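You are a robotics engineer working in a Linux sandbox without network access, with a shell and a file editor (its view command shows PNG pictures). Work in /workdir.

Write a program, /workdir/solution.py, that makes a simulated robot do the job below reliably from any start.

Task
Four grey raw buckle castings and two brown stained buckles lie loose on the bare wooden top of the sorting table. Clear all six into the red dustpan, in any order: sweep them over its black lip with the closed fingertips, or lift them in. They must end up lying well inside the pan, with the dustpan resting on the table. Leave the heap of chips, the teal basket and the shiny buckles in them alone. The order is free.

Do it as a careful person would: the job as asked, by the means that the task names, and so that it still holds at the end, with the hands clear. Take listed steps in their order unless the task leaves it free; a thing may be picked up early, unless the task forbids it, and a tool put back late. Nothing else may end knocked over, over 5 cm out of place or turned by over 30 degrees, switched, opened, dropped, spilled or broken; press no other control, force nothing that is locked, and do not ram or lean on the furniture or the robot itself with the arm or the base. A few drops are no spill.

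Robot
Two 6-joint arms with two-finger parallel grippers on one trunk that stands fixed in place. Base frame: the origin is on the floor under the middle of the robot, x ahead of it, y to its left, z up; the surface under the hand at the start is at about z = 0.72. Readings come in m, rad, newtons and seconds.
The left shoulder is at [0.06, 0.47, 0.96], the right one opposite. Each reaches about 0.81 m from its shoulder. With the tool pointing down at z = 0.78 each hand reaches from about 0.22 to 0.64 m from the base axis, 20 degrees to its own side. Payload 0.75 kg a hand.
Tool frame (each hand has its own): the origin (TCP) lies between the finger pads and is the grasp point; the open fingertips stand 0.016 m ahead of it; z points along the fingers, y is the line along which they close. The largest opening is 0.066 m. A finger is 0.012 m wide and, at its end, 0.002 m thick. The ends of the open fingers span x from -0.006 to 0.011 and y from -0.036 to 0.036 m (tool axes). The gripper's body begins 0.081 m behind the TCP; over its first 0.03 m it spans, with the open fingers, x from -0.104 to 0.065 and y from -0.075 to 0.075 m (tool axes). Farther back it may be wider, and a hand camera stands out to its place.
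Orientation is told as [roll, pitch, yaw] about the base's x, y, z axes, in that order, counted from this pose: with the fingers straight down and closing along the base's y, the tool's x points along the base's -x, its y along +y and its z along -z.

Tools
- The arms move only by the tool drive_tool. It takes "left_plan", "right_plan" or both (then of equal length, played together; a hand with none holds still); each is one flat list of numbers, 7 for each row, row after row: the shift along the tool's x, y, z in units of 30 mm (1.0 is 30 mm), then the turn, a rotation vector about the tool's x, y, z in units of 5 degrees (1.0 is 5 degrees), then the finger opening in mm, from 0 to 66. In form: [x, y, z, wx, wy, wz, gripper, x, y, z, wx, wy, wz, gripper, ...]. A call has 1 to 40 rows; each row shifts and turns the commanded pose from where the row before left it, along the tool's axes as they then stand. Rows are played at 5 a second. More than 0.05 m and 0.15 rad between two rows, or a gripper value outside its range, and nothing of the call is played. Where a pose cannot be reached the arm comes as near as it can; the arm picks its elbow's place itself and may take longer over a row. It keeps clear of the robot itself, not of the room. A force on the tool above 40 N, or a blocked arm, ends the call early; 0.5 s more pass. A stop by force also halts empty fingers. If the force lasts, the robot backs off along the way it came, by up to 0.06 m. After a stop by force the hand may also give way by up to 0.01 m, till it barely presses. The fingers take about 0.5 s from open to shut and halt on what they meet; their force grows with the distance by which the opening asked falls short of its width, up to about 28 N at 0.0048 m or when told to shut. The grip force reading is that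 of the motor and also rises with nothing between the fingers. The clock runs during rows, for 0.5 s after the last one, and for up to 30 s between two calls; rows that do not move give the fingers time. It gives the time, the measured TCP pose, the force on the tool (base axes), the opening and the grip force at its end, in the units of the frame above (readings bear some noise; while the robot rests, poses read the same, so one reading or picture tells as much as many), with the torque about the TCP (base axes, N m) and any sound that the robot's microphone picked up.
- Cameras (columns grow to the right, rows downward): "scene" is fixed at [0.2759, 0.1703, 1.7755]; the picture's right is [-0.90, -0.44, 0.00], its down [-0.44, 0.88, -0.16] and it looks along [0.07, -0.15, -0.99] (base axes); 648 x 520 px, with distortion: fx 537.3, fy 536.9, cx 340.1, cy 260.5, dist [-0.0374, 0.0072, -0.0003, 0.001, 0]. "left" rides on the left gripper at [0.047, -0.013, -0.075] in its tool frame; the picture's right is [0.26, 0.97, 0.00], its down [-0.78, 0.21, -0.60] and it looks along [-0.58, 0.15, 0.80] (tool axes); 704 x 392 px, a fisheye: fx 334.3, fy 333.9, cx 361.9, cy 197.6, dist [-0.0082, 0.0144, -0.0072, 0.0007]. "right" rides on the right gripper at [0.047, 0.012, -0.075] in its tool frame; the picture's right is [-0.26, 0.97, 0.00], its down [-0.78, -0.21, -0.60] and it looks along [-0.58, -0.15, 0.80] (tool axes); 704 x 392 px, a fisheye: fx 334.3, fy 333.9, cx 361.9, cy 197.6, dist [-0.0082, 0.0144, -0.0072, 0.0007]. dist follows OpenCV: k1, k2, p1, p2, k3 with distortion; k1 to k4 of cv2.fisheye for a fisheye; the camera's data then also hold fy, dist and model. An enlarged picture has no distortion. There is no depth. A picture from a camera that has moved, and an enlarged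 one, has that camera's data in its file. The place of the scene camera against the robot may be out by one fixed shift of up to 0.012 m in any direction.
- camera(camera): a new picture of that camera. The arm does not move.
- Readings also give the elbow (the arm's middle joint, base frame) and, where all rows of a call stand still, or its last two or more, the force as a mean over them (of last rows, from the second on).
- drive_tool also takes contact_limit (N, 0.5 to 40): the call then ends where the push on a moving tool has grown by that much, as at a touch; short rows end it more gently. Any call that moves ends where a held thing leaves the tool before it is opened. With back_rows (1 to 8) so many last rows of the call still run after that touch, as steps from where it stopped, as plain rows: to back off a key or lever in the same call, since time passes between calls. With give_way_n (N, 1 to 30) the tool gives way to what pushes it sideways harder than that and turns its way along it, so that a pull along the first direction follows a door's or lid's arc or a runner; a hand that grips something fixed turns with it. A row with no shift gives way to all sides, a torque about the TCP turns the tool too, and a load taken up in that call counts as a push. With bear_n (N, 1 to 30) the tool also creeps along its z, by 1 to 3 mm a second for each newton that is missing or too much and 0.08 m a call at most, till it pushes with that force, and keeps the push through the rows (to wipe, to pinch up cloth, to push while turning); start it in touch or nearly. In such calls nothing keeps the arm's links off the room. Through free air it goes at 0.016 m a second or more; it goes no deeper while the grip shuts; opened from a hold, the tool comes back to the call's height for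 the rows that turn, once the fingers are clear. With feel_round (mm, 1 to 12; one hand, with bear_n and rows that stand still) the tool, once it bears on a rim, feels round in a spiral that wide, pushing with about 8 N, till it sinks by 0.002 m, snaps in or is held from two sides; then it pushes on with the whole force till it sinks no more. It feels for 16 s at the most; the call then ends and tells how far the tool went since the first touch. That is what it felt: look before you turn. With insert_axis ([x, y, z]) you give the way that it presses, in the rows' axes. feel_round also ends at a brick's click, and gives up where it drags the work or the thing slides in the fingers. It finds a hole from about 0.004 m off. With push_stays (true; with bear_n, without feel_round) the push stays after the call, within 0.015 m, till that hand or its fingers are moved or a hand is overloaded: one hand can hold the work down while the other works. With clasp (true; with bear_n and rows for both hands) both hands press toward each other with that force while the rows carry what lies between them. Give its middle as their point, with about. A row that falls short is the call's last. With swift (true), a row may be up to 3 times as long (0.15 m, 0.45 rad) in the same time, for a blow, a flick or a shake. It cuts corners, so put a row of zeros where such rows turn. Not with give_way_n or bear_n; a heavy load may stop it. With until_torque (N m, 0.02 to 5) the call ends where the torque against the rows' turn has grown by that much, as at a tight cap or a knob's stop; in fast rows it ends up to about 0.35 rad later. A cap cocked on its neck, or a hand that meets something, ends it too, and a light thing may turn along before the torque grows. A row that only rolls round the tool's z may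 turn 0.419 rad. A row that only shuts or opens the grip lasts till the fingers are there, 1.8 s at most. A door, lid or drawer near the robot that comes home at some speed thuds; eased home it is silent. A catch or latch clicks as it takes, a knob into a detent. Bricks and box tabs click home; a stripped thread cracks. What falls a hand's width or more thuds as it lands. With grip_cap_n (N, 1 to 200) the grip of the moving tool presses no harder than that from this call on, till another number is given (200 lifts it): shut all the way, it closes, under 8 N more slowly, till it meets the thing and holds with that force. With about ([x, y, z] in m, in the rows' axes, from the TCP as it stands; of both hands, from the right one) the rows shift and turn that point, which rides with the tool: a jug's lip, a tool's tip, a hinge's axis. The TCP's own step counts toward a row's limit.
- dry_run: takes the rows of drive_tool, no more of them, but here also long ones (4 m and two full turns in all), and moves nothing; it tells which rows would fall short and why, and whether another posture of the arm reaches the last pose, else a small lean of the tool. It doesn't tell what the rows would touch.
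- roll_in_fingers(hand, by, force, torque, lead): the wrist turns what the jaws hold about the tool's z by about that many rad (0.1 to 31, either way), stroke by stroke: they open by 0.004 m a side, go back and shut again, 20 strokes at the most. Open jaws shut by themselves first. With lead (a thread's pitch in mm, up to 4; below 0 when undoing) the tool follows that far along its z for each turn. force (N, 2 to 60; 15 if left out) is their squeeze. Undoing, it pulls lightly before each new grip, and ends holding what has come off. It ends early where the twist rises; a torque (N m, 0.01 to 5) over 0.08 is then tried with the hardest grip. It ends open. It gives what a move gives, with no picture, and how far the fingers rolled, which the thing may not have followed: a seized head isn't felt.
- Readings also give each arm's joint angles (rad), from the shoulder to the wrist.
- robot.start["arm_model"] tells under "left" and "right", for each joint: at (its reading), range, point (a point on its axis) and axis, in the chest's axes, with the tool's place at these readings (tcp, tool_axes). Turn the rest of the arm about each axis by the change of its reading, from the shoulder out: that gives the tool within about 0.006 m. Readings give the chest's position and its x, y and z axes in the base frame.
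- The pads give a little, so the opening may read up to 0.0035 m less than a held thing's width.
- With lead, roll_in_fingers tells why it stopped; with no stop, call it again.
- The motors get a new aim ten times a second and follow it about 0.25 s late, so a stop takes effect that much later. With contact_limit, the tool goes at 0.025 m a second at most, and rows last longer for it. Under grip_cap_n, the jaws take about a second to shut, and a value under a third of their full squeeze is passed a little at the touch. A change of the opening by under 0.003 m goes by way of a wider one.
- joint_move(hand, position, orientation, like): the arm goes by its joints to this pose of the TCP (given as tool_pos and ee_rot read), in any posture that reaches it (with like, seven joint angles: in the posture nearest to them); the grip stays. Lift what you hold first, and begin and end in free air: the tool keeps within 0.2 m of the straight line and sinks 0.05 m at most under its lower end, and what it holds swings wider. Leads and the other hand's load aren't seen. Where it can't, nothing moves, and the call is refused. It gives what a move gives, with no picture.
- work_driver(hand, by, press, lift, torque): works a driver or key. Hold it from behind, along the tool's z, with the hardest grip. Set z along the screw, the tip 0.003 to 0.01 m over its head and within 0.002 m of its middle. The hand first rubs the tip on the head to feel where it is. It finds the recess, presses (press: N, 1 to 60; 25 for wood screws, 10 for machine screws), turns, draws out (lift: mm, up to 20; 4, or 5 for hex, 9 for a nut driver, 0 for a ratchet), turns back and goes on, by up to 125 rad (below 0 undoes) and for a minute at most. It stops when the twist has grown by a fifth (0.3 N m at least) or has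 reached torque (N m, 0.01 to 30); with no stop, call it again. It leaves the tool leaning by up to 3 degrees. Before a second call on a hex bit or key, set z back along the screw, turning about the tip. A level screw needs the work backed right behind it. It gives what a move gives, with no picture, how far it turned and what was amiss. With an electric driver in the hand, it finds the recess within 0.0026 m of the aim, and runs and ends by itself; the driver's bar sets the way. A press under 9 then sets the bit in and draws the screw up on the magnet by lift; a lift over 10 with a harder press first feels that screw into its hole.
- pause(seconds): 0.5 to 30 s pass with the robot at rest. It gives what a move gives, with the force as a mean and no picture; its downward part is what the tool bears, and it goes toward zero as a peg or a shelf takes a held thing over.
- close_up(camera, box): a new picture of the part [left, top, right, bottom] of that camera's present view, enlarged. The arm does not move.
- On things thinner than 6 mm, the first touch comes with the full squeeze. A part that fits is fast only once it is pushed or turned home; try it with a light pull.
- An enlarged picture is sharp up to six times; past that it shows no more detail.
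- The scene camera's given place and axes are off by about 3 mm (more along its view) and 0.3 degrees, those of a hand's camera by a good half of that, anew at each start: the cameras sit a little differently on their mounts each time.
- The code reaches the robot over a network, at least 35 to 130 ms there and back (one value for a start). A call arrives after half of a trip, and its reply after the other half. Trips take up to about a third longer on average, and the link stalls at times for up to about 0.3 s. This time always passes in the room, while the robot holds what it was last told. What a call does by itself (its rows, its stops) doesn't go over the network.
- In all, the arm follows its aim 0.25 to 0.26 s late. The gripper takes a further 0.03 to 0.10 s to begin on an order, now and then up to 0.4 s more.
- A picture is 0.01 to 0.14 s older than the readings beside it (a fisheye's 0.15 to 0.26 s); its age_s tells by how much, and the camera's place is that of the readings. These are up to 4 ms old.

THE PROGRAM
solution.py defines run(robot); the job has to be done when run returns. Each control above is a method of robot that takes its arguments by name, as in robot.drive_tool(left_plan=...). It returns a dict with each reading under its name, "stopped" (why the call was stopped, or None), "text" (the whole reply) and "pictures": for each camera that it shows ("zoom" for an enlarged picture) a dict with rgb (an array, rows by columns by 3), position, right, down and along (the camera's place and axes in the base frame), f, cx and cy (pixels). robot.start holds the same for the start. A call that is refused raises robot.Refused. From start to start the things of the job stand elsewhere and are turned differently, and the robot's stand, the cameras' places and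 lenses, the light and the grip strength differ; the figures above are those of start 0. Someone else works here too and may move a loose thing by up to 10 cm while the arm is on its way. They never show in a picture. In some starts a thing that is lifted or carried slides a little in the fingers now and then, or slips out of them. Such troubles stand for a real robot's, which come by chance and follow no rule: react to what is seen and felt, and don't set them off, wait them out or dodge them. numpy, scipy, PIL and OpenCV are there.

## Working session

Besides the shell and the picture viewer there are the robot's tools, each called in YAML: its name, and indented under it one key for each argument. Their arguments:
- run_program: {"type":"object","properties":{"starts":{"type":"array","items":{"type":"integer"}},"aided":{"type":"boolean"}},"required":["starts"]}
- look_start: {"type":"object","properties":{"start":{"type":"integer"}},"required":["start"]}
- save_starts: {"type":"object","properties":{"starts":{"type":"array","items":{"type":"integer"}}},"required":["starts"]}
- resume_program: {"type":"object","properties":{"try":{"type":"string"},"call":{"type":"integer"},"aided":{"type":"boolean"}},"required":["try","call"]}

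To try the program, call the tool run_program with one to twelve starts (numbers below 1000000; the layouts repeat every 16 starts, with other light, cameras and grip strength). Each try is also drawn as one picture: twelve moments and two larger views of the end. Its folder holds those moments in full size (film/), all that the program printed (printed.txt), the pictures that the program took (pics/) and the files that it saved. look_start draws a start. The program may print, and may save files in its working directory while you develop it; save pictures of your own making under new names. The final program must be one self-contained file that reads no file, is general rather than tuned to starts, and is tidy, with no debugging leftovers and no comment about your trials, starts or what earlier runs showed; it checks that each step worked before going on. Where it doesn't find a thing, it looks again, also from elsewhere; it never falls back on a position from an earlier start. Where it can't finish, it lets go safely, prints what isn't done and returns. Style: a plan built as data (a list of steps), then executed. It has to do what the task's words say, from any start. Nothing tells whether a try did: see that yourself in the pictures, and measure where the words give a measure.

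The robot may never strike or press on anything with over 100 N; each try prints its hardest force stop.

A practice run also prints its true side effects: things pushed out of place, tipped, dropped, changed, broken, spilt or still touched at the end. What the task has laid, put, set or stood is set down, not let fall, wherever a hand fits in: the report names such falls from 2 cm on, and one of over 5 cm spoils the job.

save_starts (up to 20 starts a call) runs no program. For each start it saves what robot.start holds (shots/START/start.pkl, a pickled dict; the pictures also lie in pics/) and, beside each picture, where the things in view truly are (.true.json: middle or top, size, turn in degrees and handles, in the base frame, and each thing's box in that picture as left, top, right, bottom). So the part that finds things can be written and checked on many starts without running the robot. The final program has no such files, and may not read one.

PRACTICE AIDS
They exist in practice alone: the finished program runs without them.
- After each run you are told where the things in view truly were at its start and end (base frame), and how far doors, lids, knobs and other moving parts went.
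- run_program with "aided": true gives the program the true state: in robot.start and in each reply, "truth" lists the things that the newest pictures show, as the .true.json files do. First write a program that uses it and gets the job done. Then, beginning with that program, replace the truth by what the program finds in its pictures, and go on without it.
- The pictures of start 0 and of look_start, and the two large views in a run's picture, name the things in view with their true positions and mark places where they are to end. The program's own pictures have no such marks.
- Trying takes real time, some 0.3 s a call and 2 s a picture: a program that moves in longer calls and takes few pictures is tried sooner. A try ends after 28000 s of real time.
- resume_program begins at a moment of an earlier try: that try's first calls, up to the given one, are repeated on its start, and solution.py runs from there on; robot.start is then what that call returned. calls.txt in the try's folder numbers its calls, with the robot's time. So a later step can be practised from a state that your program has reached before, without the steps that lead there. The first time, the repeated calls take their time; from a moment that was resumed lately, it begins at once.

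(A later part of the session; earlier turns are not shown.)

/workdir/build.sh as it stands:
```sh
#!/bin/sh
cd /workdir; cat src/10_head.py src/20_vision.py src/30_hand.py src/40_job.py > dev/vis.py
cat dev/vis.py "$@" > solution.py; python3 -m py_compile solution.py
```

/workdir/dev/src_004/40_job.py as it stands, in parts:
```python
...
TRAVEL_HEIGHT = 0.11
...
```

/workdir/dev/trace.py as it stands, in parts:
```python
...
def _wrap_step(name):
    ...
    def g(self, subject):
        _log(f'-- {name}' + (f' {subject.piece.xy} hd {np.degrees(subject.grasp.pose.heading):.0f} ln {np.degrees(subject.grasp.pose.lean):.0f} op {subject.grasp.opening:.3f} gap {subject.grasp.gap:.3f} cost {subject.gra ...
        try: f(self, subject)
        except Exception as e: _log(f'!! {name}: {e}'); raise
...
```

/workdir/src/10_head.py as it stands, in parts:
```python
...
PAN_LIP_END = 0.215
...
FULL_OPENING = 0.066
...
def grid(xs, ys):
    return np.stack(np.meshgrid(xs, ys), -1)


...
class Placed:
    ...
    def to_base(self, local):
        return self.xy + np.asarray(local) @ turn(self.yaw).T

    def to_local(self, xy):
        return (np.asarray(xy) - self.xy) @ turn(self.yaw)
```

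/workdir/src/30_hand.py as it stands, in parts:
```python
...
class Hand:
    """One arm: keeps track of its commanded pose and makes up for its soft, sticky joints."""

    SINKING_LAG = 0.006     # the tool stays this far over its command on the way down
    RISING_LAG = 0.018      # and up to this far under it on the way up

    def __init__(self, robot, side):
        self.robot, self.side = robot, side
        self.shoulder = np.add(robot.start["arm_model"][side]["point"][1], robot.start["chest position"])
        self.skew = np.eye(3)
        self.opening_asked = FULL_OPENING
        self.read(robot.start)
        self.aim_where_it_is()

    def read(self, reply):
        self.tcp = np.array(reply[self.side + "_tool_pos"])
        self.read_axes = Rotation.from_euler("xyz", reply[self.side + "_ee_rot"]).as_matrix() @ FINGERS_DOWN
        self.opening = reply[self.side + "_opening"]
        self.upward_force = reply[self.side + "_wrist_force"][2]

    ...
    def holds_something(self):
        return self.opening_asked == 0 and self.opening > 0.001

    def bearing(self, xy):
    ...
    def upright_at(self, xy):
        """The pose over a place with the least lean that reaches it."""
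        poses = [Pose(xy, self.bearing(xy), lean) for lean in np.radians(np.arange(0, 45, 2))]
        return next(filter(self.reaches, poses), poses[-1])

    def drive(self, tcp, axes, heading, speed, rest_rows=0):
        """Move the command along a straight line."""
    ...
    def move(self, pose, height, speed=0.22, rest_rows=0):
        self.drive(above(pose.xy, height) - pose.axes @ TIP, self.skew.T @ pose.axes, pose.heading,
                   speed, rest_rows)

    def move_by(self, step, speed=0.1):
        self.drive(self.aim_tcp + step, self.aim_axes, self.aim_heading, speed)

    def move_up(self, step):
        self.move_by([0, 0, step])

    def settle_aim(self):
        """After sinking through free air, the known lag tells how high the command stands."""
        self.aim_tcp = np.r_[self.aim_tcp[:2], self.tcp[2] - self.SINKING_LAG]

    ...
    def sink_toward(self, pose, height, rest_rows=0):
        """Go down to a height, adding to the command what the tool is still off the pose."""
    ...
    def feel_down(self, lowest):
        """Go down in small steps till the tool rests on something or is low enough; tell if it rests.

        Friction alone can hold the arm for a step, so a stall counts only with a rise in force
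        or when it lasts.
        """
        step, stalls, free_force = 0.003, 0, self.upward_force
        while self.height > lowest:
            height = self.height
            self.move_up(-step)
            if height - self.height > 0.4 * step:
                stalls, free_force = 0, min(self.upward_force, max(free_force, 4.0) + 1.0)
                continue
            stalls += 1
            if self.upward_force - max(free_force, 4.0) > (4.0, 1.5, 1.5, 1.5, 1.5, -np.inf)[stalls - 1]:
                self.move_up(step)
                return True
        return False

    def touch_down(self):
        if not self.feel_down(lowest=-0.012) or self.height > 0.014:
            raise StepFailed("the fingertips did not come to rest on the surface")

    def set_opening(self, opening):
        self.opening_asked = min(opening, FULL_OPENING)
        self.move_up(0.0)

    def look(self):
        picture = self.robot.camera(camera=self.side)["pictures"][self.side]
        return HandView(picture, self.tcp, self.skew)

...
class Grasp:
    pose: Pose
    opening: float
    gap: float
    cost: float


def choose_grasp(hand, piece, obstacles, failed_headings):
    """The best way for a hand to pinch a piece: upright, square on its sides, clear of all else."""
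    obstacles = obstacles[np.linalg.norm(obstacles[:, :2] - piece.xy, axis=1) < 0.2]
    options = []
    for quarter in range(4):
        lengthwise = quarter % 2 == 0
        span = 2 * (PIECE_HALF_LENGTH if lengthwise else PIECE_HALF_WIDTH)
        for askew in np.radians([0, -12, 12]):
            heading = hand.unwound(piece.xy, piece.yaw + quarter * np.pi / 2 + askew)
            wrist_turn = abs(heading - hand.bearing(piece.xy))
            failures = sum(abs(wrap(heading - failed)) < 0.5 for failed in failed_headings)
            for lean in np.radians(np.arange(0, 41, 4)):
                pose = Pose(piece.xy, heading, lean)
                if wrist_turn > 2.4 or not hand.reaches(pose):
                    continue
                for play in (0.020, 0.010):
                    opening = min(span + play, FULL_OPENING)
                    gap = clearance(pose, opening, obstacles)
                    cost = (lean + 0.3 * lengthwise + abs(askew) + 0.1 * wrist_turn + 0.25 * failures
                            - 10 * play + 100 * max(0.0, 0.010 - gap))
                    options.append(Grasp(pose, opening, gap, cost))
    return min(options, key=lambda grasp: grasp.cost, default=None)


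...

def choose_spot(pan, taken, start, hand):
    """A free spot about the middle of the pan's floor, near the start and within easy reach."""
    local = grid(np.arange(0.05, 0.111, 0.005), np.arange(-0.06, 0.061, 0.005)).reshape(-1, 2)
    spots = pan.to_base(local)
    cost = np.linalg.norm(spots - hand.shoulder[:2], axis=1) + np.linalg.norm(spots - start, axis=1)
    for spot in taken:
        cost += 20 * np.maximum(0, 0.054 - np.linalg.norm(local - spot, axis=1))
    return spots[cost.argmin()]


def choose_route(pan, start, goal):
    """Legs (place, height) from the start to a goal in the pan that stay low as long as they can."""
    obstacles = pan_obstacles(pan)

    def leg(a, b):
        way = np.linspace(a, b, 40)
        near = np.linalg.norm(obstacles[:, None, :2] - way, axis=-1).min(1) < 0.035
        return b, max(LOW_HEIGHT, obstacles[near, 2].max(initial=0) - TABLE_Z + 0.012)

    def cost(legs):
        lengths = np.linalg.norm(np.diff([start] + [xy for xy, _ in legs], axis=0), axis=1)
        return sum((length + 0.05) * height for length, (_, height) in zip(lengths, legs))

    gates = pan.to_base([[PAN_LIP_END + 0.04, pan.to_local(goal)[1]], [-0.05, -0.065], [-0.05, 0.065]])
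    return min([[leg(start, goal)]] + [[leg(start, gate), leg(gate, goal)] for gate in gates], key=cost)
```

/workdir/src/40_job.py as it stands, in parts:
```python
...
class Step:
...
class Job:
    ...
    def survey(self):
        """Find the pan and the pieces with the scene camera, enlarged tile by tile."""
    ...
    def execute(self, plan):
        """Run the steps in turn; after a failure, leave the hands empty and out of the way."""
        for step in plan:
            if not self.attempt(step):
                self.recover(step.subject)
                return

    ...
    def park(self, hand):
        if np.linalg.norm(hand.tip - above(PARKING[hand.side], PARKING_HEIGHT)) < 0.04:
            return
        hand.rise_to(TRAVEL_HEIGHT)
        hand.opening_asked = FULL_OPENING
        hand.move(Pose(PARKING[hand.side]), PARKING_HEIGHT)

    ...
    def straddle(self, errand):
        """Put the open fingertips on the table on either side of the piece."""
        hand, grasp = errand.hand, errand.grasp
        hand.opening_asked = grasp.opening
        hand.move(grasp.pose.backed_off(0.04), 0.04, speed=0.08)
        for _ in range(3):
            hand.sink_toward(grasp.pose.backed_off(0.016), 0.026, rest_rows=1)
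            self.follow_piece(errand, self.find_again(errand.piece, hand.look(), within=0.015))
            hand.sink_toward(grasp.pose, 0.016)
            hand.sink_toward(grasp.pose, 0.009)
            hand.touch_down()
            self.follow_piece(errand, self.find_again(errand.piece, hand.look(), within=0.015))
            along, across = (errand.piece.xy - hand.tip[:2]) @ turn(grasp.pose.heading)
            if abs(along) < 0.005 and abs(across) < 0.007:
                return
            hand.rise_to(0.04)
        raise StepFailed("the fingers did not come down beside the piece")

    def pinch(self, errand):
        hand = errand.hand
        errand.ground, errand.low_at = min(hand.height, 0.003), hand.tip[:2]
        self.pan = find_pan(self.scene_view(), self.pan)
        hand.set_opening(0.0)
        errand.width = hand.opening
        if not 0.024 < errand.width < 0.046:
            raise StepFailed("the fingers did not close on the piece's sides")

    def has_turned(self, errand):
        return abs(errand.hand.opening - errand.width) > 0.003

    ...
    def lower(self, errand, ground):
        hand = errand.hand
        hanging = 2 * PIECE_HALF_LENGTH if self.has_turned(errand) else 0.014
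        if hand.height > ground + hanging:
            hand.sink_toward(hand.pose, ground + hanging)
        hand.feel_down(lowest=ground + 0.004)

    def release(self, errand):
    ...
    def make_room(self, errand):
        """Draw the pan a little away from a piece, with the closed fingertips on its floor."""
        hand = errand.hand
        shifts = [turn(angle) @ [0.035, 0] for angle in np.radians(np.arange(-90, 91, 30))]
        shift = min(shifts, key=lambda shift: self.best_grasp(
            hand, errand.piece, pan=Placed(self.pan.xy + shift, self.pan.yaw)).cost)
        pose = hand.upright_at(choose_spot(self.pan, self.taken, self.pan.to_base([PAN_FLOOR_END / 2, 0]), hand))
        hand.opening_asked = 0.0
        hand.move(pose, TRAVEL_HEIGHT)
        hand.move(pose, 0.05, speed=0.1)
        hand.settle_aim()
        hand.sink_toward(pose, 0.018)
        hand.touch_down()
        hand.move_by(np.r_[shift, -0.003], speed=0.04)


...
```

View /workdir/runs/005_start0/film.png

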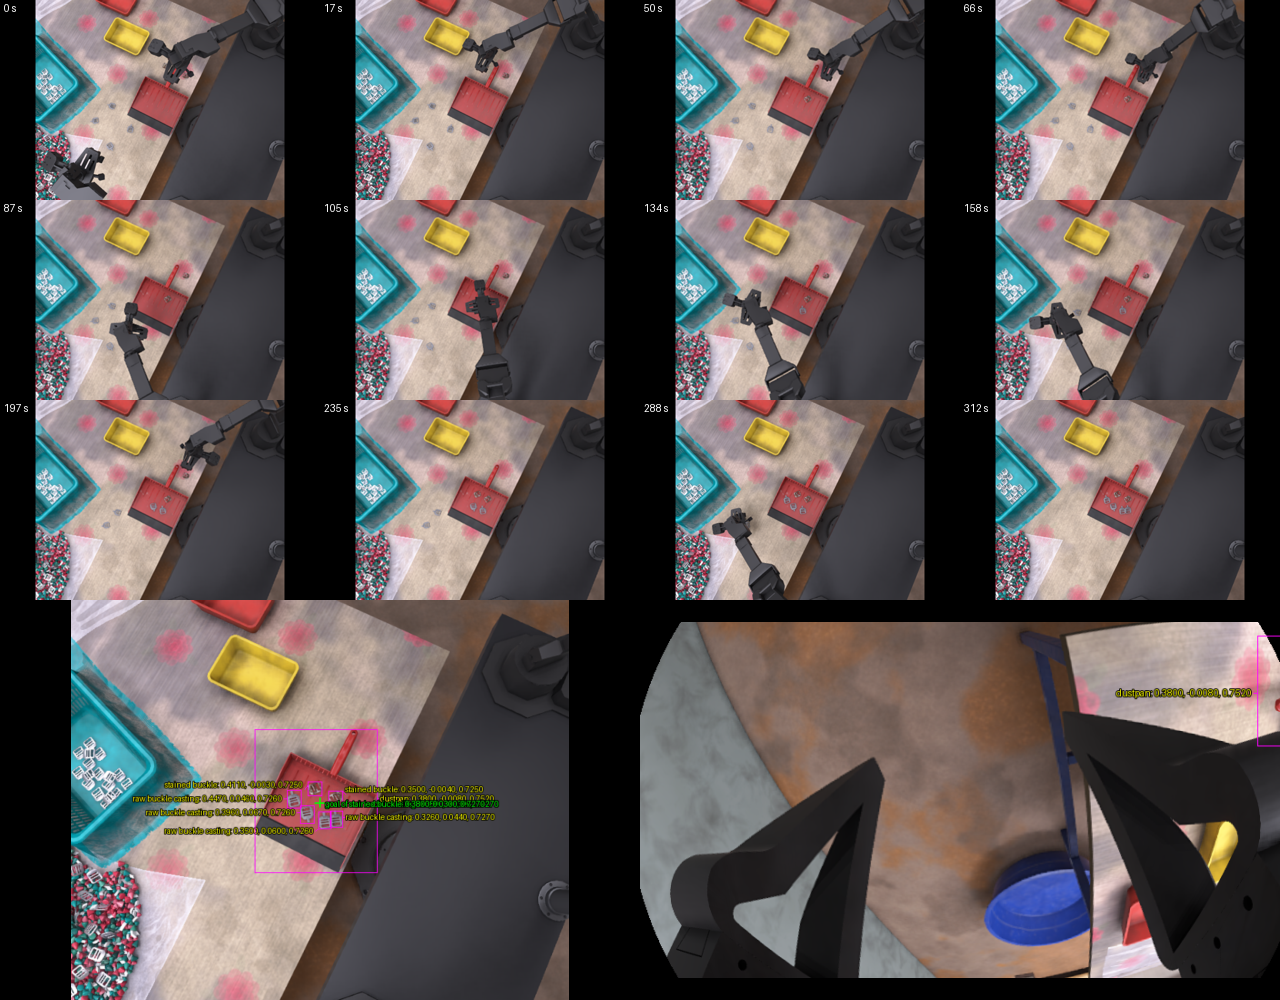

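```bash
cd /workdir; for s in 0 1; do grep -n -B12 -A22 '!! ' runs/005_start$s/trace.txt | cut -c1-165; echo ======; done
```

```text
53-  55.1 r tip 321.4 -159.9 h 14.6 hd -0 ln -0.1 roll -0.0 lag 1.1 2.0 4.6 F [-6.9, -5.8, 4.5] op 51.8 
54-  55.9 r tip 322.0 -159.0 h 8.4 hd -0 ln 0.3 roll 0.3 lag 3.3 3.8 5.4 F [0.0, -0.3, 5.8] op 51.8 
55-  56.8 r tip 321.9 -159.0 h 5.0 hd -0 ln 0.3 roll 0.3 lag 3.2 3.8 5.0 F [-1.6, -0.1, 5.7] op 51.8 
56-  57.6 r tip 321.4 -159.6 h 1.7 hd 0 ln 0.2 roll 0.2 lag 2.8 3.2 4.7 F [-3.8, -3.8, 7.5] op 51.9 
57-  58.4 r tip 321.5 -159.4 h 1.6 hd -0 ln 0.2 roll 0.2 lag 2.9 3.4 7.6 F [-2.2, -3.2, 14.5] op 52.3 
58-  59.2 r tip 321.5 -159.4 h 1.6 hd -0 ln 0.2 roll 0.2 lag 2.9 3.4 4.6 F [-2.4, -1.7, 10.0] op 52.3 
59-   pieces 320.2 -161.0 90d s=0.80
60--- pinch [ 0.3202 -0.161 ] hd -0 ln 0 op 0.052 gap 0.021 cost -0.12
61-   pan [ 0.3831 -0.0127] 89.9
62-  65.5 r tip 321.7 -164.8 h 1.4 hd -0 ln -0.1 roll -0.3 lag 3.1 -1.8 4.4 F [2.4, -1.6, 14.3] op 37.5 
63--- carry
64-  67.0 r tip 317.0 -163.9 h 24.7 hd 0 ln -0.6 roll -0.7 lag -1.4 -0.8 -9.3 F [3.8, 3.3, -8.7] op 20.0 
65:!! carry: the piece has slipped in the fingers
66--- put_back
67-  68.0 r tip 317.1 -163.8 h 24.9 hd 0 ln -0.6 roll -0.7 lag -1.3 -0.7 -6.1 F [3.0, 3.2, -5.0] op 6.3 
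68-  68.8 r tip 318.2 -163.3 h 25.0 hd 0 ln -0.4 roll -0.5 lag -0.3 -0.3 -3.0 F [1.5, 0.1, -2.1] op 0.2 
69-  69.6 r tip 318.9 -162.2 h 24.9 hd 0 ln -0.1 roll -0.2 lag 0.3 0.8 -0.1 F [-0.5, -1.4, 1.0] op 0.2 
70-  70.5 r tip 320.5 -160.7 h 24.9 hd 0 ln 0.3 roll 0.1 lag 1.8 2.2 2.9 F [-0.7, -1.3, 2.8] op 0.2 
71-  71.3 r tip 320.6 -160.1 h 24.1 hd 0 ln 0.3 roll 0.2 lag 1.9 2.7 5.1 F [-3.2, -4.0, 5.7] op 0.2 
72-  72.1 r tip 320.9 -159.9 h 24.0 hd 0 ln 0.5 roll 0.2 lag 2.2 2.9 2.0 F [-2.2, -2.3, 0.9] op 0.2 
73--- release
74-  73.9 r tip 320.9 -159.7 h 24.1 hd -0 ln 0.4 roll 0.3 lag 2.2 3.1 2.1 F [-2.8, -2.2, 0.1] op 10.1 
75-  75.8 r tip 315.0 -165.1 h 117.2 hd 0 ln -1.2 roll -0.9 lag -3.3 -2.0 -10.8 F [-2.1, -0.5, -8.3] op 10.1 
76--- park
77--- park
78-  78.8 r tip 247.9 -634.6 h 271.6 hd 0 ln 0.3 roll 1.4 lag -2.2 5.0 -8.4 F [-6.6, 7.5, -6.0] op 66.3 
79-   pan [ 0.3835 -0.0128] 89.9
80-   pieces 350.3 -6.5 148d s=0.83; 632.7 259.1 -55d s=0.74; 592.4 154.4 -82d s=0.72; 452.3 217.6 -165d s=0.70; 503.9 338.0 61d s=0.68; 319.0 -160.7 92d s=0.66
81--- approach [0.4523 0.2176] hd -75 ln 0 op 0.052 gap 0.057 cost -0.13
82-  86.8 l tip 414.5 221.1 h 122.8 hd -75 ln -0.1 roll 0.5 lag -1.5 2.7 2.8 F [-11.2, 7.7, 0.1] op 66.1 
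83-  88.1 l tip 419.4 216.7 h 91.0 hd -75 ln 0.2 roll 0.8 lag 3.3 -1.6 6.0 F [2.5, -2.0, 6.2] op 66.1 
84-  89.7 l tip 450.1 227.3 h 83.2 hd -75 ln -0.2 roll 0.5 lag 0.3 -0.1 3.2 F [-14.9, 8.6, 2.1] op 66.1 
85-   skew [-1.54  1.07  2.62]
86-   pieces 453.9 220.0 -165d s=0.76
87-   pan [ 0.3852 -0.0105] 89.9
======
96-  95.5 l tip 543.8 213.3 h 0.9 hd -70 ln -0.7 roll -0.7 lag -0.3 -1.3 3.9 F [-17.8, 7.8, 8.4] op 51.7 
97-  96.3 l tip 544.3 213.4 h 0.6 hd -69 ln -0.7 roll -0.6 lag 0.2 -1.2 6.6 F [-14.3, 6.6, 10.2] op 51.7 
98-  97.1 l tip 544.4 213.3 h 0.6 hd -69 ln -0.7 roll -0.6 lag 0.3 -1.3 3.6 F [-18.1, 8.5, 8.6] op 51.7 
99-   pieces 546.9 210.4 22d s=0.78
100--- pinch [0.5469 0.2104] hd -68 ln 0 op 0.052 gap 0.040 cost -0.13
101-   pan [ 0.4273 -0.0086] 89.7
102-  99.9 l tip 547.5 214.1 h 0.6 hd -69 ln -0.2 roll -0.3 lag 3.3 -0.4 3.6 F [-13.4, 8.0, 5.3] op 31.0 
103--- carry
104- 100.8 l tip 541.2 217.0 h 15.3 hd -69 ln -1.6 roll -1.5 lag -2.5 2.3 -18.8 F [21.2, -10.9, -8.2] op 31.0 
105- 103.2 l tip 412.1 63.8 h 22.6 hd -50 ln -1.3 roll 0.5 lag -0.5 5.5 -11.4 F [-8.5, 10.2, -2.0] op 31.0 
106--- set_down
107- 104.0 l tip 412.4 63.8 h 22.8 hd -50 ln -1.3 roll 0.7 lag -0.3 5.4 9.9 F [-2.7, 3.8, -0.1] op 19.8 stopped in row 1 (left hand): the held thing left the tool; t
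108:!! set_down: stopped in row 1 (left hand): the held thing left the tool; the commanded pose is now the measured one
109--- put_back
110- 104.8 l tip 412.2 63.1 h 21.9 hd -50 ln -1.0 roll 0.5 lag -0.2 -0.6 2.1 F [-9.1, 10.4, 0.7] op 5.5 
111- 105.5 l tip 412.6 62.9 h 23.3 hd -50 ln -1.1 roll 0.5 lag 0.2 -0.9 6.5 F [-4.9, 6.0, 3.6] op 0.0 
112- 106.3 l tip 413.0 62.3 h 21.8 hd -50 ln -0.9 roll 0.6 lag 0.5 -1.4 8.0 F [-5.9, 6.6, 4.6] op 0.0 
113- 107.1 l tip 413.4 62.0 h 19.1 hd -50 ln -0.8 roll 0.6 lag 0.9 -1.7 8.3 F [-2.5, 3.7, 5.2] op 0.0 
114- 107.8 l tip 412.7 62.6 h 15.0 hd -50 ln -1.0 roll 0.6 lag 0.2 -1.1 7.2 F [-7.4, 9.0, 5.0] op 0.0 
115- 108.6 l tip 412.1 63.0 h 11.0 hd -50 ln -1.2 roll 0.5 lag -0.3 -0.8 6.2 F [-10.6, 11.9, 5.3] op 0.0 
116- 109.4 l tip 412.9 62.2 h 9.5 hd -50 ln -0.9 roll 0.6 lag 0.4 -1.5 7.7 F [-5.8, 7.2, 5.0] op 0.0 
117- 110.2 l tip 413.1 62.0 h 9.1 hd -50 ln -0.9 roll 0.6 lag 0.6 -1.7 10.3 F [-9.9, 12.4, 8.1] op 0.0 
118- 111.0 l tip 413.9 61.6 h 9.0 hd -50 ln -0.7 roll 0.6 lag 1.4 -2.1 13.2 F [-13.7, 14.1, 11.4] op 0.0 
119- 111.7 l tip 414.2 61.2 h 9.1 hd -50 ln -0.6 roll 0.6 lag 1.7 -2.5 10.3 F [-6.4, 8.7, 8.1] op 0.0 
120--- release
121- 113.1 l tip 414.6 60.7 h 9.0 hd -50 ln -0.4 roll 0.6 lag 2.0 -2.9 10.2 F [8.4, -9.9, 1.0] op 9.8 
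122- 115.1 l tip 408.4 67.2 h 110.9 hd -50 ln -3.0 roll 0.4 lag -3.6 3.1 -17.2 F [-1.1, 0.8, -8.7] op 9.9 
123--- park
124- 118.7 l tip 248.3 635.2 h 275.1 hd -0 ln 0.5 roll -1.7 lag -1.8 -4.3 -4.9 F [-7.4, -6.9, -6.6] op 66.0 
125--- park
126-   pan [ 0.4266 -0.0093] 89.3
127-   pieces 412.7 58.3 41d s=0.81; 421.0 -3.8 141d s=0.77; 407.0 381.8 -50d s=0.76; 416.7 253.6 36d s=0.76; 365.2 -5.8 147d s=0.74; 674.9 279.8 -112d s=0.73
128--- approach [0.4167 0.2536] hd -54 ln 0 op 0.052 gap 0.073 cost -0.16
129- 126.0 l tip 378.9 243.9 h 125.2 hd -53 ln 0.5 roll -0.4 lag -3.7 3.2 5.2 F [-10.1, 6.9, 1.8] op 66.0 
130- 127.2 l tip 385.0 238.6 h 93.5 hd -53 ln 1.1 roll -0.0 lag 2.2 -2.0 8.5 F [3.4, -1.4, 6.4] op 66.0 
--
201- 187.5 l tip 407.9 379.9 h 8.5 hd 39 ln 0.2 roll -0.3 lag -0.9 -5.0 5.5 F [-2.5, 0.7, 6.3] op 51.7 
202- 188.2 l tip 407.5 379.9 h 4.7 hd 39 ln 0.2 roll -0.3 lag -1.3 -5.0 4.7 F [-6.5, 1.1, 5.7] op 51.7 
203- 189.1 l tip 407.8 379.9 h 1.8 hd 39 ln 0.1 roll -0.3 lag -1.0 -5.0 4.8 F [-4.3, 1.5, 7.3] op 51.7 
204- 189.9 l tip 408.1 379.8 h 0.2 hd 39 ln 0.2 roll -0.3 lag -0.8 -5.1 6.2 F [-3.7, 0.7, 6.7] op 51.7 
205- 190.7 l tip 408.4 379.8 h -0.0 hd 39 ln 0.2 roll -0.3 lag -0.5 -5.1 9.0 F [-7.5, 1.5, 17.3] op 52.2 
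206- 191.5 l tip 408.4 379.7 h -0.0 hd 39 ln 0.2 roll -0.3 lag -0.5 -5.2 6.0 F [-7.6, 1.6, 10.5] op 52.5 
207-   pieces 405.9 380.5 -50d s=0.82
208--- pinch [0.4059 0.3805] hd 40 ln 0 op 0.052 gap 0.100 cost -0.11
209-   pan [ 0.4252 -0.0113] 89.3
210- 197.7 l tip 405.9 383.7 h -0.2 hd 40 ln -0.1 roll 0.3 lag -2.8 -1.3 5.8 F [-2.9, 2.5, 15.1] op 37.4 
211--- carry
212- 199.2 l tip 404.1 382.3 h 28.3 hd 40 ln -0.4 roll 0.7 lag -4.5 -2.7 -5.7 F [10.4, -1.8, -9.1] op 19.6 
213:!! carry: the piece has slipped in the fingers
214--- put_back
215- 200.1 l tip 404.2 382.1 h 28.5 hd 40 ln -0.2 roll 0.7 lag -4.4 -2.9 -2.5 F [-1.6, 0.9, -5.3] op 0.9 
216- 200.9 l tip 404.4 381.3 h 28.5 hd 40 ln -0.4 roll 0.5 lag -4.2 -3.7 0.5 F [-1.7, 0.1, 0.6] op 0.9 
217- 201.7 l tip 406.0 381.1 h 28.5 hd 40 ln -0.1 roll 0.3 lag -2.7 -3.9 3.5 F [-2.5, 0.0, 3.8] op 0.9 
218- 202.5 l tip 407.7 380.6 h 27.7 hd 40 ln 0.2 roll -0.1 lag -1.1 -4.3 5.7 F [-2.5, 0.1, 6.1] op 0.9 
219- 203.3 l tip 407.7 380.6 h 27.5 hd 40 ln 0.2 roll -0.1 lag -1.1 -4.3 2.5 F [-5.6, 2.0, 0.5] op 0.9 
220--- release
221- 204.9 l tip 407.7 380.3 h 27.6 hd 40 ln 0.0 roll -0.1 lag -1.1 -4.6 2.6 F [1.1, -2.1, -0.2] op 10.8 
222- 206.7 l tip 402.2 383.2 h 119.5 hd 39 ln -0.7 roll 1.1 lag -6.2 -1.8 -8.5 F [-1.7, -0.6, -9.2] op 10.8 
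223--- park
224- 208.9 l tip 247.0 637.2 h 270.3 hd 0 ln -0.1 roll -2.1 lag -3.0 -2.2 -9.7 F [-1.6, -1.8, -7.4] op 65.8 
225--- park
226-   pan [ 0.4257 -0.0113] 89.3
227-   pieces 411.4 56.4 41d s=0.81; 468.9 56.4 46d s=0.80; 419.6 -5.7 141d s=0.78; 402.5 382.8 -51d s=0.77; 590.9 270.5 -112d s=0.74; 363.9 -7.9 148d s=0.74
228--- approach [0.5909 0.2705] hd -22 ln 0 op 0.052 gap 0.072 cost -0.20
229- 216.1 l tip 565.1 242.8 h 125.0 hd -21 ln 0.6 roll -1.0 lag -3.6 1.4 5.0 F [-20.9, 8.7, -1.3] op 65.8 
230- 217.3 l tip 568.9 240.0 h 94.3 hd -21 ln 0.9 roll -1.0 lag 0.1 -1.4 9.3 F [5.4, -1.0, 5.8] op 65.8 
231- 218.8 l tip 580.1 270.4 h 84.9 hd -22 ln 0.7 roll -0.9 lag -1.5 -3.5 4.9 F [-0.8, -0.5, 3.8] op 65.8 
232-   skew [ 1.22 -0.29  1.64]
233-   pieces 590.2 272.9 -112d s=0.74
234-   pan [ 0.425  -0.0089] 89.3
235--- straddle
======
```

```bash
cd /workdir; python3 - <<'E'
p='src/30_hand.py'; s=open(p).read()
i=s.index("        step, stalls, free_force = 0.003"); j=s.index("    def touch_down(")
s=s[:i]+'''        step, stalls, free_force = 0.003, 0, max(self.upward_force, 4.0)
        while self.height > lowest:
            height = self.height
            self.move_up(-step)
            if height - self.height > 0.4 * step:
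                stalls, free_force = 0, np.clip(self.upward_force, 4.0, free_force + 1.0)
            elif self.upward_force > free_force - 1.0:
                stalls += 1
                if self.upward_force - free_force > (4.0, 1.5, 1.5, 1.5, -np.inf)[stalls - 1]:
                    return True
        return False

    def ease_off(self):
        """Take the push away, so that the fingers can slide on what they rest on."""
        self.move_up(np.clip((self.upward_force - 3.0) / self.STIFFNESS, 0.003, 0.011))

'''+s[j:]
s=s.replace('''    RISING_LAG = 0.018      # and up to this far under it on the way up
''','''    RISING_LAG = 0.018      # and up to this far under it on the way up
    STIFFNESS = 1100        # N per metre that the command lies beyond the tool
''')
s=s.replace("self.opening > 0.001\n","self.opening > 0.0018\n")
s=s.replace('''    def set_opening(self, opening):
        self.opening_asked = min(opening, FULL_OPENING)
        self.move_up(0.0)
''','''    def set_opening(self, opening):
        self.opening_asked = min(opening, FULL_OPENING)
        self.move_up(0.0)

    def wait_for_fingers(self):
        self.drive(self.aim_tcp, self.aim_axes, self.aim_heading, speed=0.1, rest_rows=6)
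''')
s=s.replace('''    opening: float
    gap: float
    cost: float
''','''    span: float         # the most that the piece measures between the fingers
    opening: float
    cost: float
''')
s=s.replace("options.append(Grasp(pose, opening, gap, cost))","options.append(Grasp(pose, span, opening, cost))")
i=s.index("def choose_spot("); j=s.index("def choose_route(")
s=s[:i]+'''def choose_spot(pan, taken, start, hand):
    """A free spot on the pan's floor, near the start and the shoulder; if it can be, one of six slots."""
    slots = grid([0.05, 0.106], [-0.056, 0, 0.056]).reshape(-1, 2)
    local = grid(np.arange(0.042, 0.111, 0.004), np.arange(-0.084, 0.085, 0.004)).reshape(-1, 2)
    spots = pan.to_base(local)
    cost = (np.linalg.norm(spots - hand.shoulder[:2], axis=1) + np.linalg.norm(spots - start, axis=1)
            + 4 * np.linalg.norm(local[:, None] - slots, axis=-1).min(1))
    for spot in taken:
        cost += 20 * np.maximum(0, 0.05 - np.linalg.norm(local - spot, axis=1))
    return spots[cost.argmin()]


'''+s[j:]
s=s.replace('''    return min([[leg(start, goal)]] + [[leg(start, gate), leg(gate, goal)] for gate in gates], key=cost)
''','''    routes = [[leg(start, gate), leg(gate, goal)] for gate in gates]
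    if np.linalg.norm(start - goal) < 0.16:
        routes.append([leg(start, goal)])
    return min(routes, key=cost)
''')
s=s.replace("[[PAN_LIP_END + 0.04, pan.to_local(goal)[1]]","[[PAN_LIP_END + 0.025, pan.to_local(goal)[1]]")
open(p,'w').write(s)

p='src/40_job.py'; s=open(p).read()
s=s.replace('''            hand.touch_down()
            self.follow_piece''','''            hand.touch_down()
            hand.ease_off()
            self.follow_piece''')
s=s.replace('''        hand.set_opening(0.0)
        errand.width = hand.opening
        if not 0.024 < errand.width < 0.046:
''','''        hand.set_opening(0.0)
        if hand.opening > widest:
            hand.move_up(0.004)
            hand.wait_for_fingers()
        errand.width = hand.opening
        if not 0.024 < errand.width < widest:
''')
s=s.replace('''    def pinch(self, errand):
        hand = errand.hand
''','''    def pinch(self, errand):
        """Shut the fingers; if one sticks on the table, take more of the push away."""
        hand, widest = errand.hand, errand.grasp.span + 0.002
''')
s=s.replace('''        hand.feel_down(lowest=ground + 0.004)
''','''        if hand.feel_down(lowest=ground + 0.004):
            hand.ease_off()
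''')
s=s.replace('''        hand = errand.hand
        if not hand.holds_something:
            return
''','''        hand = errand.hand
        hand.wait_for_fingers()
        if not hand.holds_something:
            return
''')
s=s.replace("hand.move_by(np.r_[shift, -0.003], speed=0.04)","hand.move_by(np.r_[shift, 0], speed=0.04)")
open(p,'w').write(s)
p='dev/trace.py'; s=open(p).read()
s=s.replace("gap {subject.grasp.gap:.3f} ","")
open(p,'w').write(s)
E
cat > dev/shove.py <<'E'

# ---- dev harness: drag the pan onto the stained buckles first
_run2 = run
def run(robot):
    job = Job(robot, [Hand(robot, side) for side in ("left", "right")])
    job.execute([Step("park", hand) for hand in job.hands])
    job.survey()
    hand = job.hands[1]
    k = int(abs(robot.start['left_tool_pos'][0]) * 1e4) % 4
    shift = [[0.04, -0.075], [0.0, -0.088], [0.058, -0.05], [-0.02, -0.075]][k]
    print('shove', shift)
    pose = hand.upright_at(job.pan.to_base([0.075, 0]))
    hand.opening_asked = 0.0
    hand.move(pose, TRAVEL_HEIGHT); hand.move(pose, 0.05, speed=0.1); hand.settle_aim(); hand.sink_toward(pose, 0.018); hand.touch_down()
    hand.move_by(np.r_[shift, 0], speed=0.04)
    job.park(hand)
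    robot.start = hand._reply | {k: v for k, v in robot.start.items() if k not in hand._reply}
    _run2(robot)
E
./build.sh dev/trace.py dev/shove.py
```

```text
(no output)
```

run_program:
  starts: [8,9,10,11,12,13]

```text
start 8: the program ran to its end; ended at 267 s after 263 calls; force stops 0; side effects: dustpan was pushed out of place; picture: runs/006_start8/film.png
truly, at the start (base frame, m): raw buckle casting middle [0.504, 0.266, 0.722], turned -40.0 degrees; dustpan middle [0.38, -0.058, 0.752], turned 90.0 degrees; raw buckle casting middle [0.357, 0.224, 0.722], turned -94.0 degrees; raw buckle casting middle [0.607, 0.239, 0.722], turned -17.0 degrees; raw buckle casting middle [0.444, 0.295, 0.722], turned 22.0 degrees; stained buckle middle [0.44, -0.21, 0.722], turned 90.0 degrees; stained buckle middle [0.32, -0.21, 0.722], turned 90.0 degrees; buckle middle [0.694, 0.501, 0.744], turned -135.0 degrees; buckle middle [0.74, 0.447, 0.745], turned 27.0 degrees; buckle middle [0.692, 0.55, 0.751], turned -82.0 degrees; buckle middle [0.653, 0.597, 0.74], turned -94.0 degrees; buckle middle [0.737, 0.505, 0.754], turned -91.0 degrees
truly, at the end (base frame, m): raw buckle casting middle [0.376, -0.047, 0.726], turned -150.0 degrees; dustpan middle [0.381, -0.109, 0.752], turned 89.0 degrees; raw buckle casting middle [0.324, -0.049, 0.726], turned -155.0 degrees; raw buckle casting middle [0.433, -0.045, 0.726], turned -56.0 degrees; raw buckle casting middle [0.321, -0.096, 0.726], turned 25.0 degrees; stained buckle middle [0.385, -0.112, 0.725], turned 138.0 degrees; stained buckle middle [0.443, -0.109, 0.725], turned 135.0 degrees
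shove [0.0, -0.088]
carry: stopped in row 5 (left hand): the held thing left the tool; the commanded pose is now the measured one
Done: all six pieces lie well inside the dustpan.

start 9: the program ran to its end; ended at 254 s after 232 calls; force stops 0; side effects: dustpan was pushed out of place; picture: runs/006_start9/film.png
truly, at the start (base frame, m): raw buckle casting middle [0.495, 0.346, 0.722], turned 52.0 degrees; dustpan middle [0.38, -0.008, 0.752], turned 90.0 degrees; raw buckle casting middle [0.373, 0.392, 0.722], turned 148.0 degrees; raw buckle casting middle [0.435, 0.233, 0.722], turned -62.0 degrees; raw buckle casting middle [0.576, 0.135, 0.722], turned -83.0 degrees; stained buckle middle [0.44, -0.16, 0.722], turned 90.0 degrees; stained buckle middle [0.32, -0.16, 0.722], turned 90.0 degrees
truly, at the end (base frame, m): raw buckle casting middle [0.378, -0.031, 0.726], turned 32.0 degrees; dustpan middle [0.377, -0.095, 0.752], turned 90.0 degrees; raw buckle casting middle [0.321, -0.091, 0.726], turned 25.0 degrees; raw buckle casting middle [0.32, -0.032, 0.726], turned -152.0 degrees; raw buckle casting middle [0.437, -0.037, 0.726], turned -143.0 degrees; stained buckle middle [0.44, -0.16, 0.722], turned 90.0 degrees; stained buckle middle [0.32, -0.16, 0.722], turned 90.0 degrees
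shove [0.0, -0.088]
carry: stopped in row 12 (left hand): the held thing left the tool; the commanded pose is now the measured one
Not done: 4 of 6 pieces are seen well inside the pan, 0 outside it.

start 10: the program ran to its end; ended at 1260 s after 1317 calls; force stops 0; side effects: dustpan was pushed out of place; picture: runs/006_start10/film.png
truly, at the start (base frame, m): raw buckle casting middle [0.426, 0.255, 0.722], turned -88.0 degrees; dustpan middle [0.38, -0.008, 0.752], turned 90.0 degrees; raw buckle casting middle [0.434, 0.395, 0.722], turned -1.0 degrees; raw buckle casting middle [0.6, 0.148, 0.722], turned 89.0 degrees; raw buckle casting middle [0.644, 0.31, 0.722], turned 129.0 degrees; stained buckle middle [0.44, -0.16, 0.722], turned 90.0 degrees; stained buckle middle [0.32, -0.16, 0.722], turned 90.0 degrees; buckle middle [0.694, 0.551, 0.744], turned -135.0 degrees; buckle middle [0.74, 0.497, 0.745], turned 27.0 degrees; buckle middle [0.692, 0.6, 0.751], turned -82.0 degrees; buckle middle [0.737, 0.555, 0.754], turned -91.0 degrees
truly, at the end (base frame, m): raw buckle casting middle [0.428, 0.009, 0.726], turned -143.0 degrees; dustpan middle [0.491, -0.05, 0.752], turned 94.0 degrees; raw buckle casting middle [0.481, 0.018, 0.726], turned 42.0 degrees; raw buckle casting middle [0.535, 0.022, 0.726], turned 46.0 degrees; raw buckle casting middle [0.486, -0.037, 0.726], turned 38.0 degrees; stained buckle middle [0.43, -0.176, 0.722], turned 102.0 degrees; stained buckle middle [0.436, -0.052, 0.725], turned 147.0 degrees
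shove [0.058, -0.05]
straddle: the fingers did not come down beside the piece
straddle: the fingers did not come down beside the piece
straddle: the fingers did not come down beside the piece
straddle: the fingers did not come down beside the piece
straddle: the fingers did not come down beside the piece
straddle: the fingers did not come down beside the piece
straddle: the fingers did not come down beside the piece
straddle: the fingers did not come down beside the piece
straddle: the fingers did not come down beside the piece
straddle: the fingers did not come down beside the piece
straddle: the fingers did not come down beside the piece
straddle: the fingers did not come down beside the piece
straddle: the fingers did not come down beside the piece
straddle: the fingers did not come down beside the piece
straddle: the fingers did not come down beside the piece
straddle: the fingers did not come down beside the piece
straddle: the fingers did not come down beside the piece
straddle: the fingers did not come down beside the piece
straddle: the fingers did not come down beside the piece
Not done: 5 of 6 pieces are seen well inside the pan, 1 outside it.

start 11: the program ran to its end; ended at 487 s after 411 calls; force stops 1, the hardest at 40 N; side effects: dustpan was pushed out of place; picture: runs/006_start11/film.png
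truly, at the start (base frame, m): raw buckle casting middle [0.433, 0.368, 0.722], turned 37.0 degrees; dustpan middle [0.38, -0.058, 0.752], turned 90.0 degrees; raw buckle casting middle [0.351, 0.179, 0.722], turned 52.0 degrees; raw buckle casting middle [0.495, 0.201, 0.722], turned -103.0 degrees; raw buckle casting middle [0.6, 0.132, 0.722], turned -163.0 degrees; stained buckle middle [0.44, -0.21, 0.722], turned 90.0 degrees; stained buckle middle [0.32, -0.21, 0.722], turned 90.0 degrees
truly, at the end (base frame, m): raw buckle casting middle [0.468, 0.033, 0.726], turned 43.0 degrees; dustpan middle [0.43, -0.037, 0.752], turned 96.0 degrees; raw buckle casting middle [0.357, 0.024, 0.726], turned 34.0 degrees; raw buckle casting middle [0.415, 0.021, 0.726], turned -141.0 degrees; raw buckle casting middle [0.418, -0.033, 0.726], turned -142.0 degrees; stained buckle middle [0.44, -0.201, 0.722], turned 90.0 degrees; stained buckle middle [0.377, -0.045, 0.725], turned 54.0 degrees
shove [0.04, -0.075]
straddle: the piece is no longer where it was seen
make_room: the hand met something on its way down
make_room: the hand met something on its way down
release: stopped in row 1 (right hand): the force on the tool passed its limit at 40 N (the readings are from after the stop); the commanded pose is now the measured one
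pinch: the fingers did not close on the piece's sides
Done: all six pieces lie well inside the dustpan.

start 12: the program ran to its end; ended at 238 s after 225 calls; force stops 0; side effects: none; picture: runs/006_start12/film.png
truly, at the start (base frame, m): raw buckle casting middle [0.4, 0.145, 0.722], turned 98.0 degrees; dustpan middle [0.38, -0.058, 0.752], turned 90.0 degrees; raw buckle casting middle [0.324, 0.299, 0.722], turned 86.0 degrees; raw buckle casting middle [0.533, 0.229, 0.722], turned 105.0 degrees; raw buckle casting middle [0.419, 0.306, 0.722], turned -96.0 degrees; stained buckle middle [0.44, -0.21, 0.722], turned 90.0 degrees; stained buckle middle [0.32, -0.21, 0.722], turned 90.0 degrees
truly, at the end (base frame, m): raw buckle casting middle [0.318, -0.034, 0.726], turned 22.0 degrees; dustpan middle [0.377, -0.105, 0.752], turned 90.0 degrees; raw buckle casting middle [0.427, -0.044, 0.726], turned 33.0 degrees; raw buckle casting middle [0.374, -0.039, 0.726], turned 27.0 degrees; raw buckle casting middle [0.317, -0.101, 0.726], turned -159.0 degrees; stained buckle middle [0.379, -0.109, 0.725], turned 47.0 degrees; stained buckle middle [0.434, -0.11, 0.725], turned 135.0 degrees
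shove [-0.02, -0.075]
Done: all six pieces lie well inside the dustpan.

start 13: the program ran to its end; ended at 1339 s after 1438 calls; force stops 0; side effects: dustpan was pushed out of place; picture: runs/006_start13/film.png
truly, at the start (base frame, m): raw buckle casting middle [0.377, 0.175, 0.722], turned -99.0 degrees; dustpan middle [0.38, -0.058, 0.752], turned 90.0 degrees; raw buckle casting middle [0.372, 0.348, 0.722], turned -43.0 degrees; raw buckle casting middle [0.569, 0.149, 0.722], turned -3.0 degrees; raw buckle casting middle [0.562, 0.077, 0.722], turned 29.0 degrees; stained buckle middle [0.44, -0.21, 0.722], turned 90.0 degrees; stained buckle middle [0.32, -0.21, 0.722], turned 90.0 degrees
truly, at the end (base frame, m): raw buckle casting middle [0.378, -0.052, 0.726], turned -151.0 degrees; dustpan middle [0.432, -0.117, 0.752], turned 89.0 degrees; raw buckle casting middle [0.436, -0.053, 0.726], turned -146.0 degrees; raw buckle casting middle [0.52, 0.202, 0.722], turned -13.0 degrees; raw buckle casting middle [0.568, 0.076, 0.722], turned 34.0 degrees; stained buckle middle [0.44, -0.21, 0.722], turned 90.0 degrees; stained buckle middle [0.376, -0.117, 0.725], turned 139.0 degrees
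shove [0.058, -0.05]
straddle: the fingers did not come down beside the piece
straddle: the fingers did not come down beside the piece
straddle: the fingers did not come down beside the piece
straddle: the fingers did not come down beside the piece
straddle: the fingers did not come down beside the piece
straddle: the fingers did not come down beside the piece
straddle: the fingers did not come down beside the piece
straddle: the fingers did not come down beside the piece
straddle: the fingers did not come down beside the piece
straddle: the fingers did not come down beside the piece
straddle: the fingers did not come down beside the piece
straddle: the fingers did not come down beside the piece
straddle: the fingers did not come down beside the piece
straddle: the fingers did not come down beside the piece
straddle: the fingers did not come down beside the piece
straddle: the fingers did not come down beside the piece
straddle: the fingers did not come down beside the piece
straddle: the fingers did not come down beside the piece
straddle: the fingers did not come down beside the piece
straddle: the fingers did not come down beside the piece
straddle: the fingers did not come down beside the piece
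straddle: the fingers did not come down beside the piece
straddle: the fingers did not come down beside the piece
Not done: 3 of 6 pieces are seen well inside the pan, 2 outside it.
```

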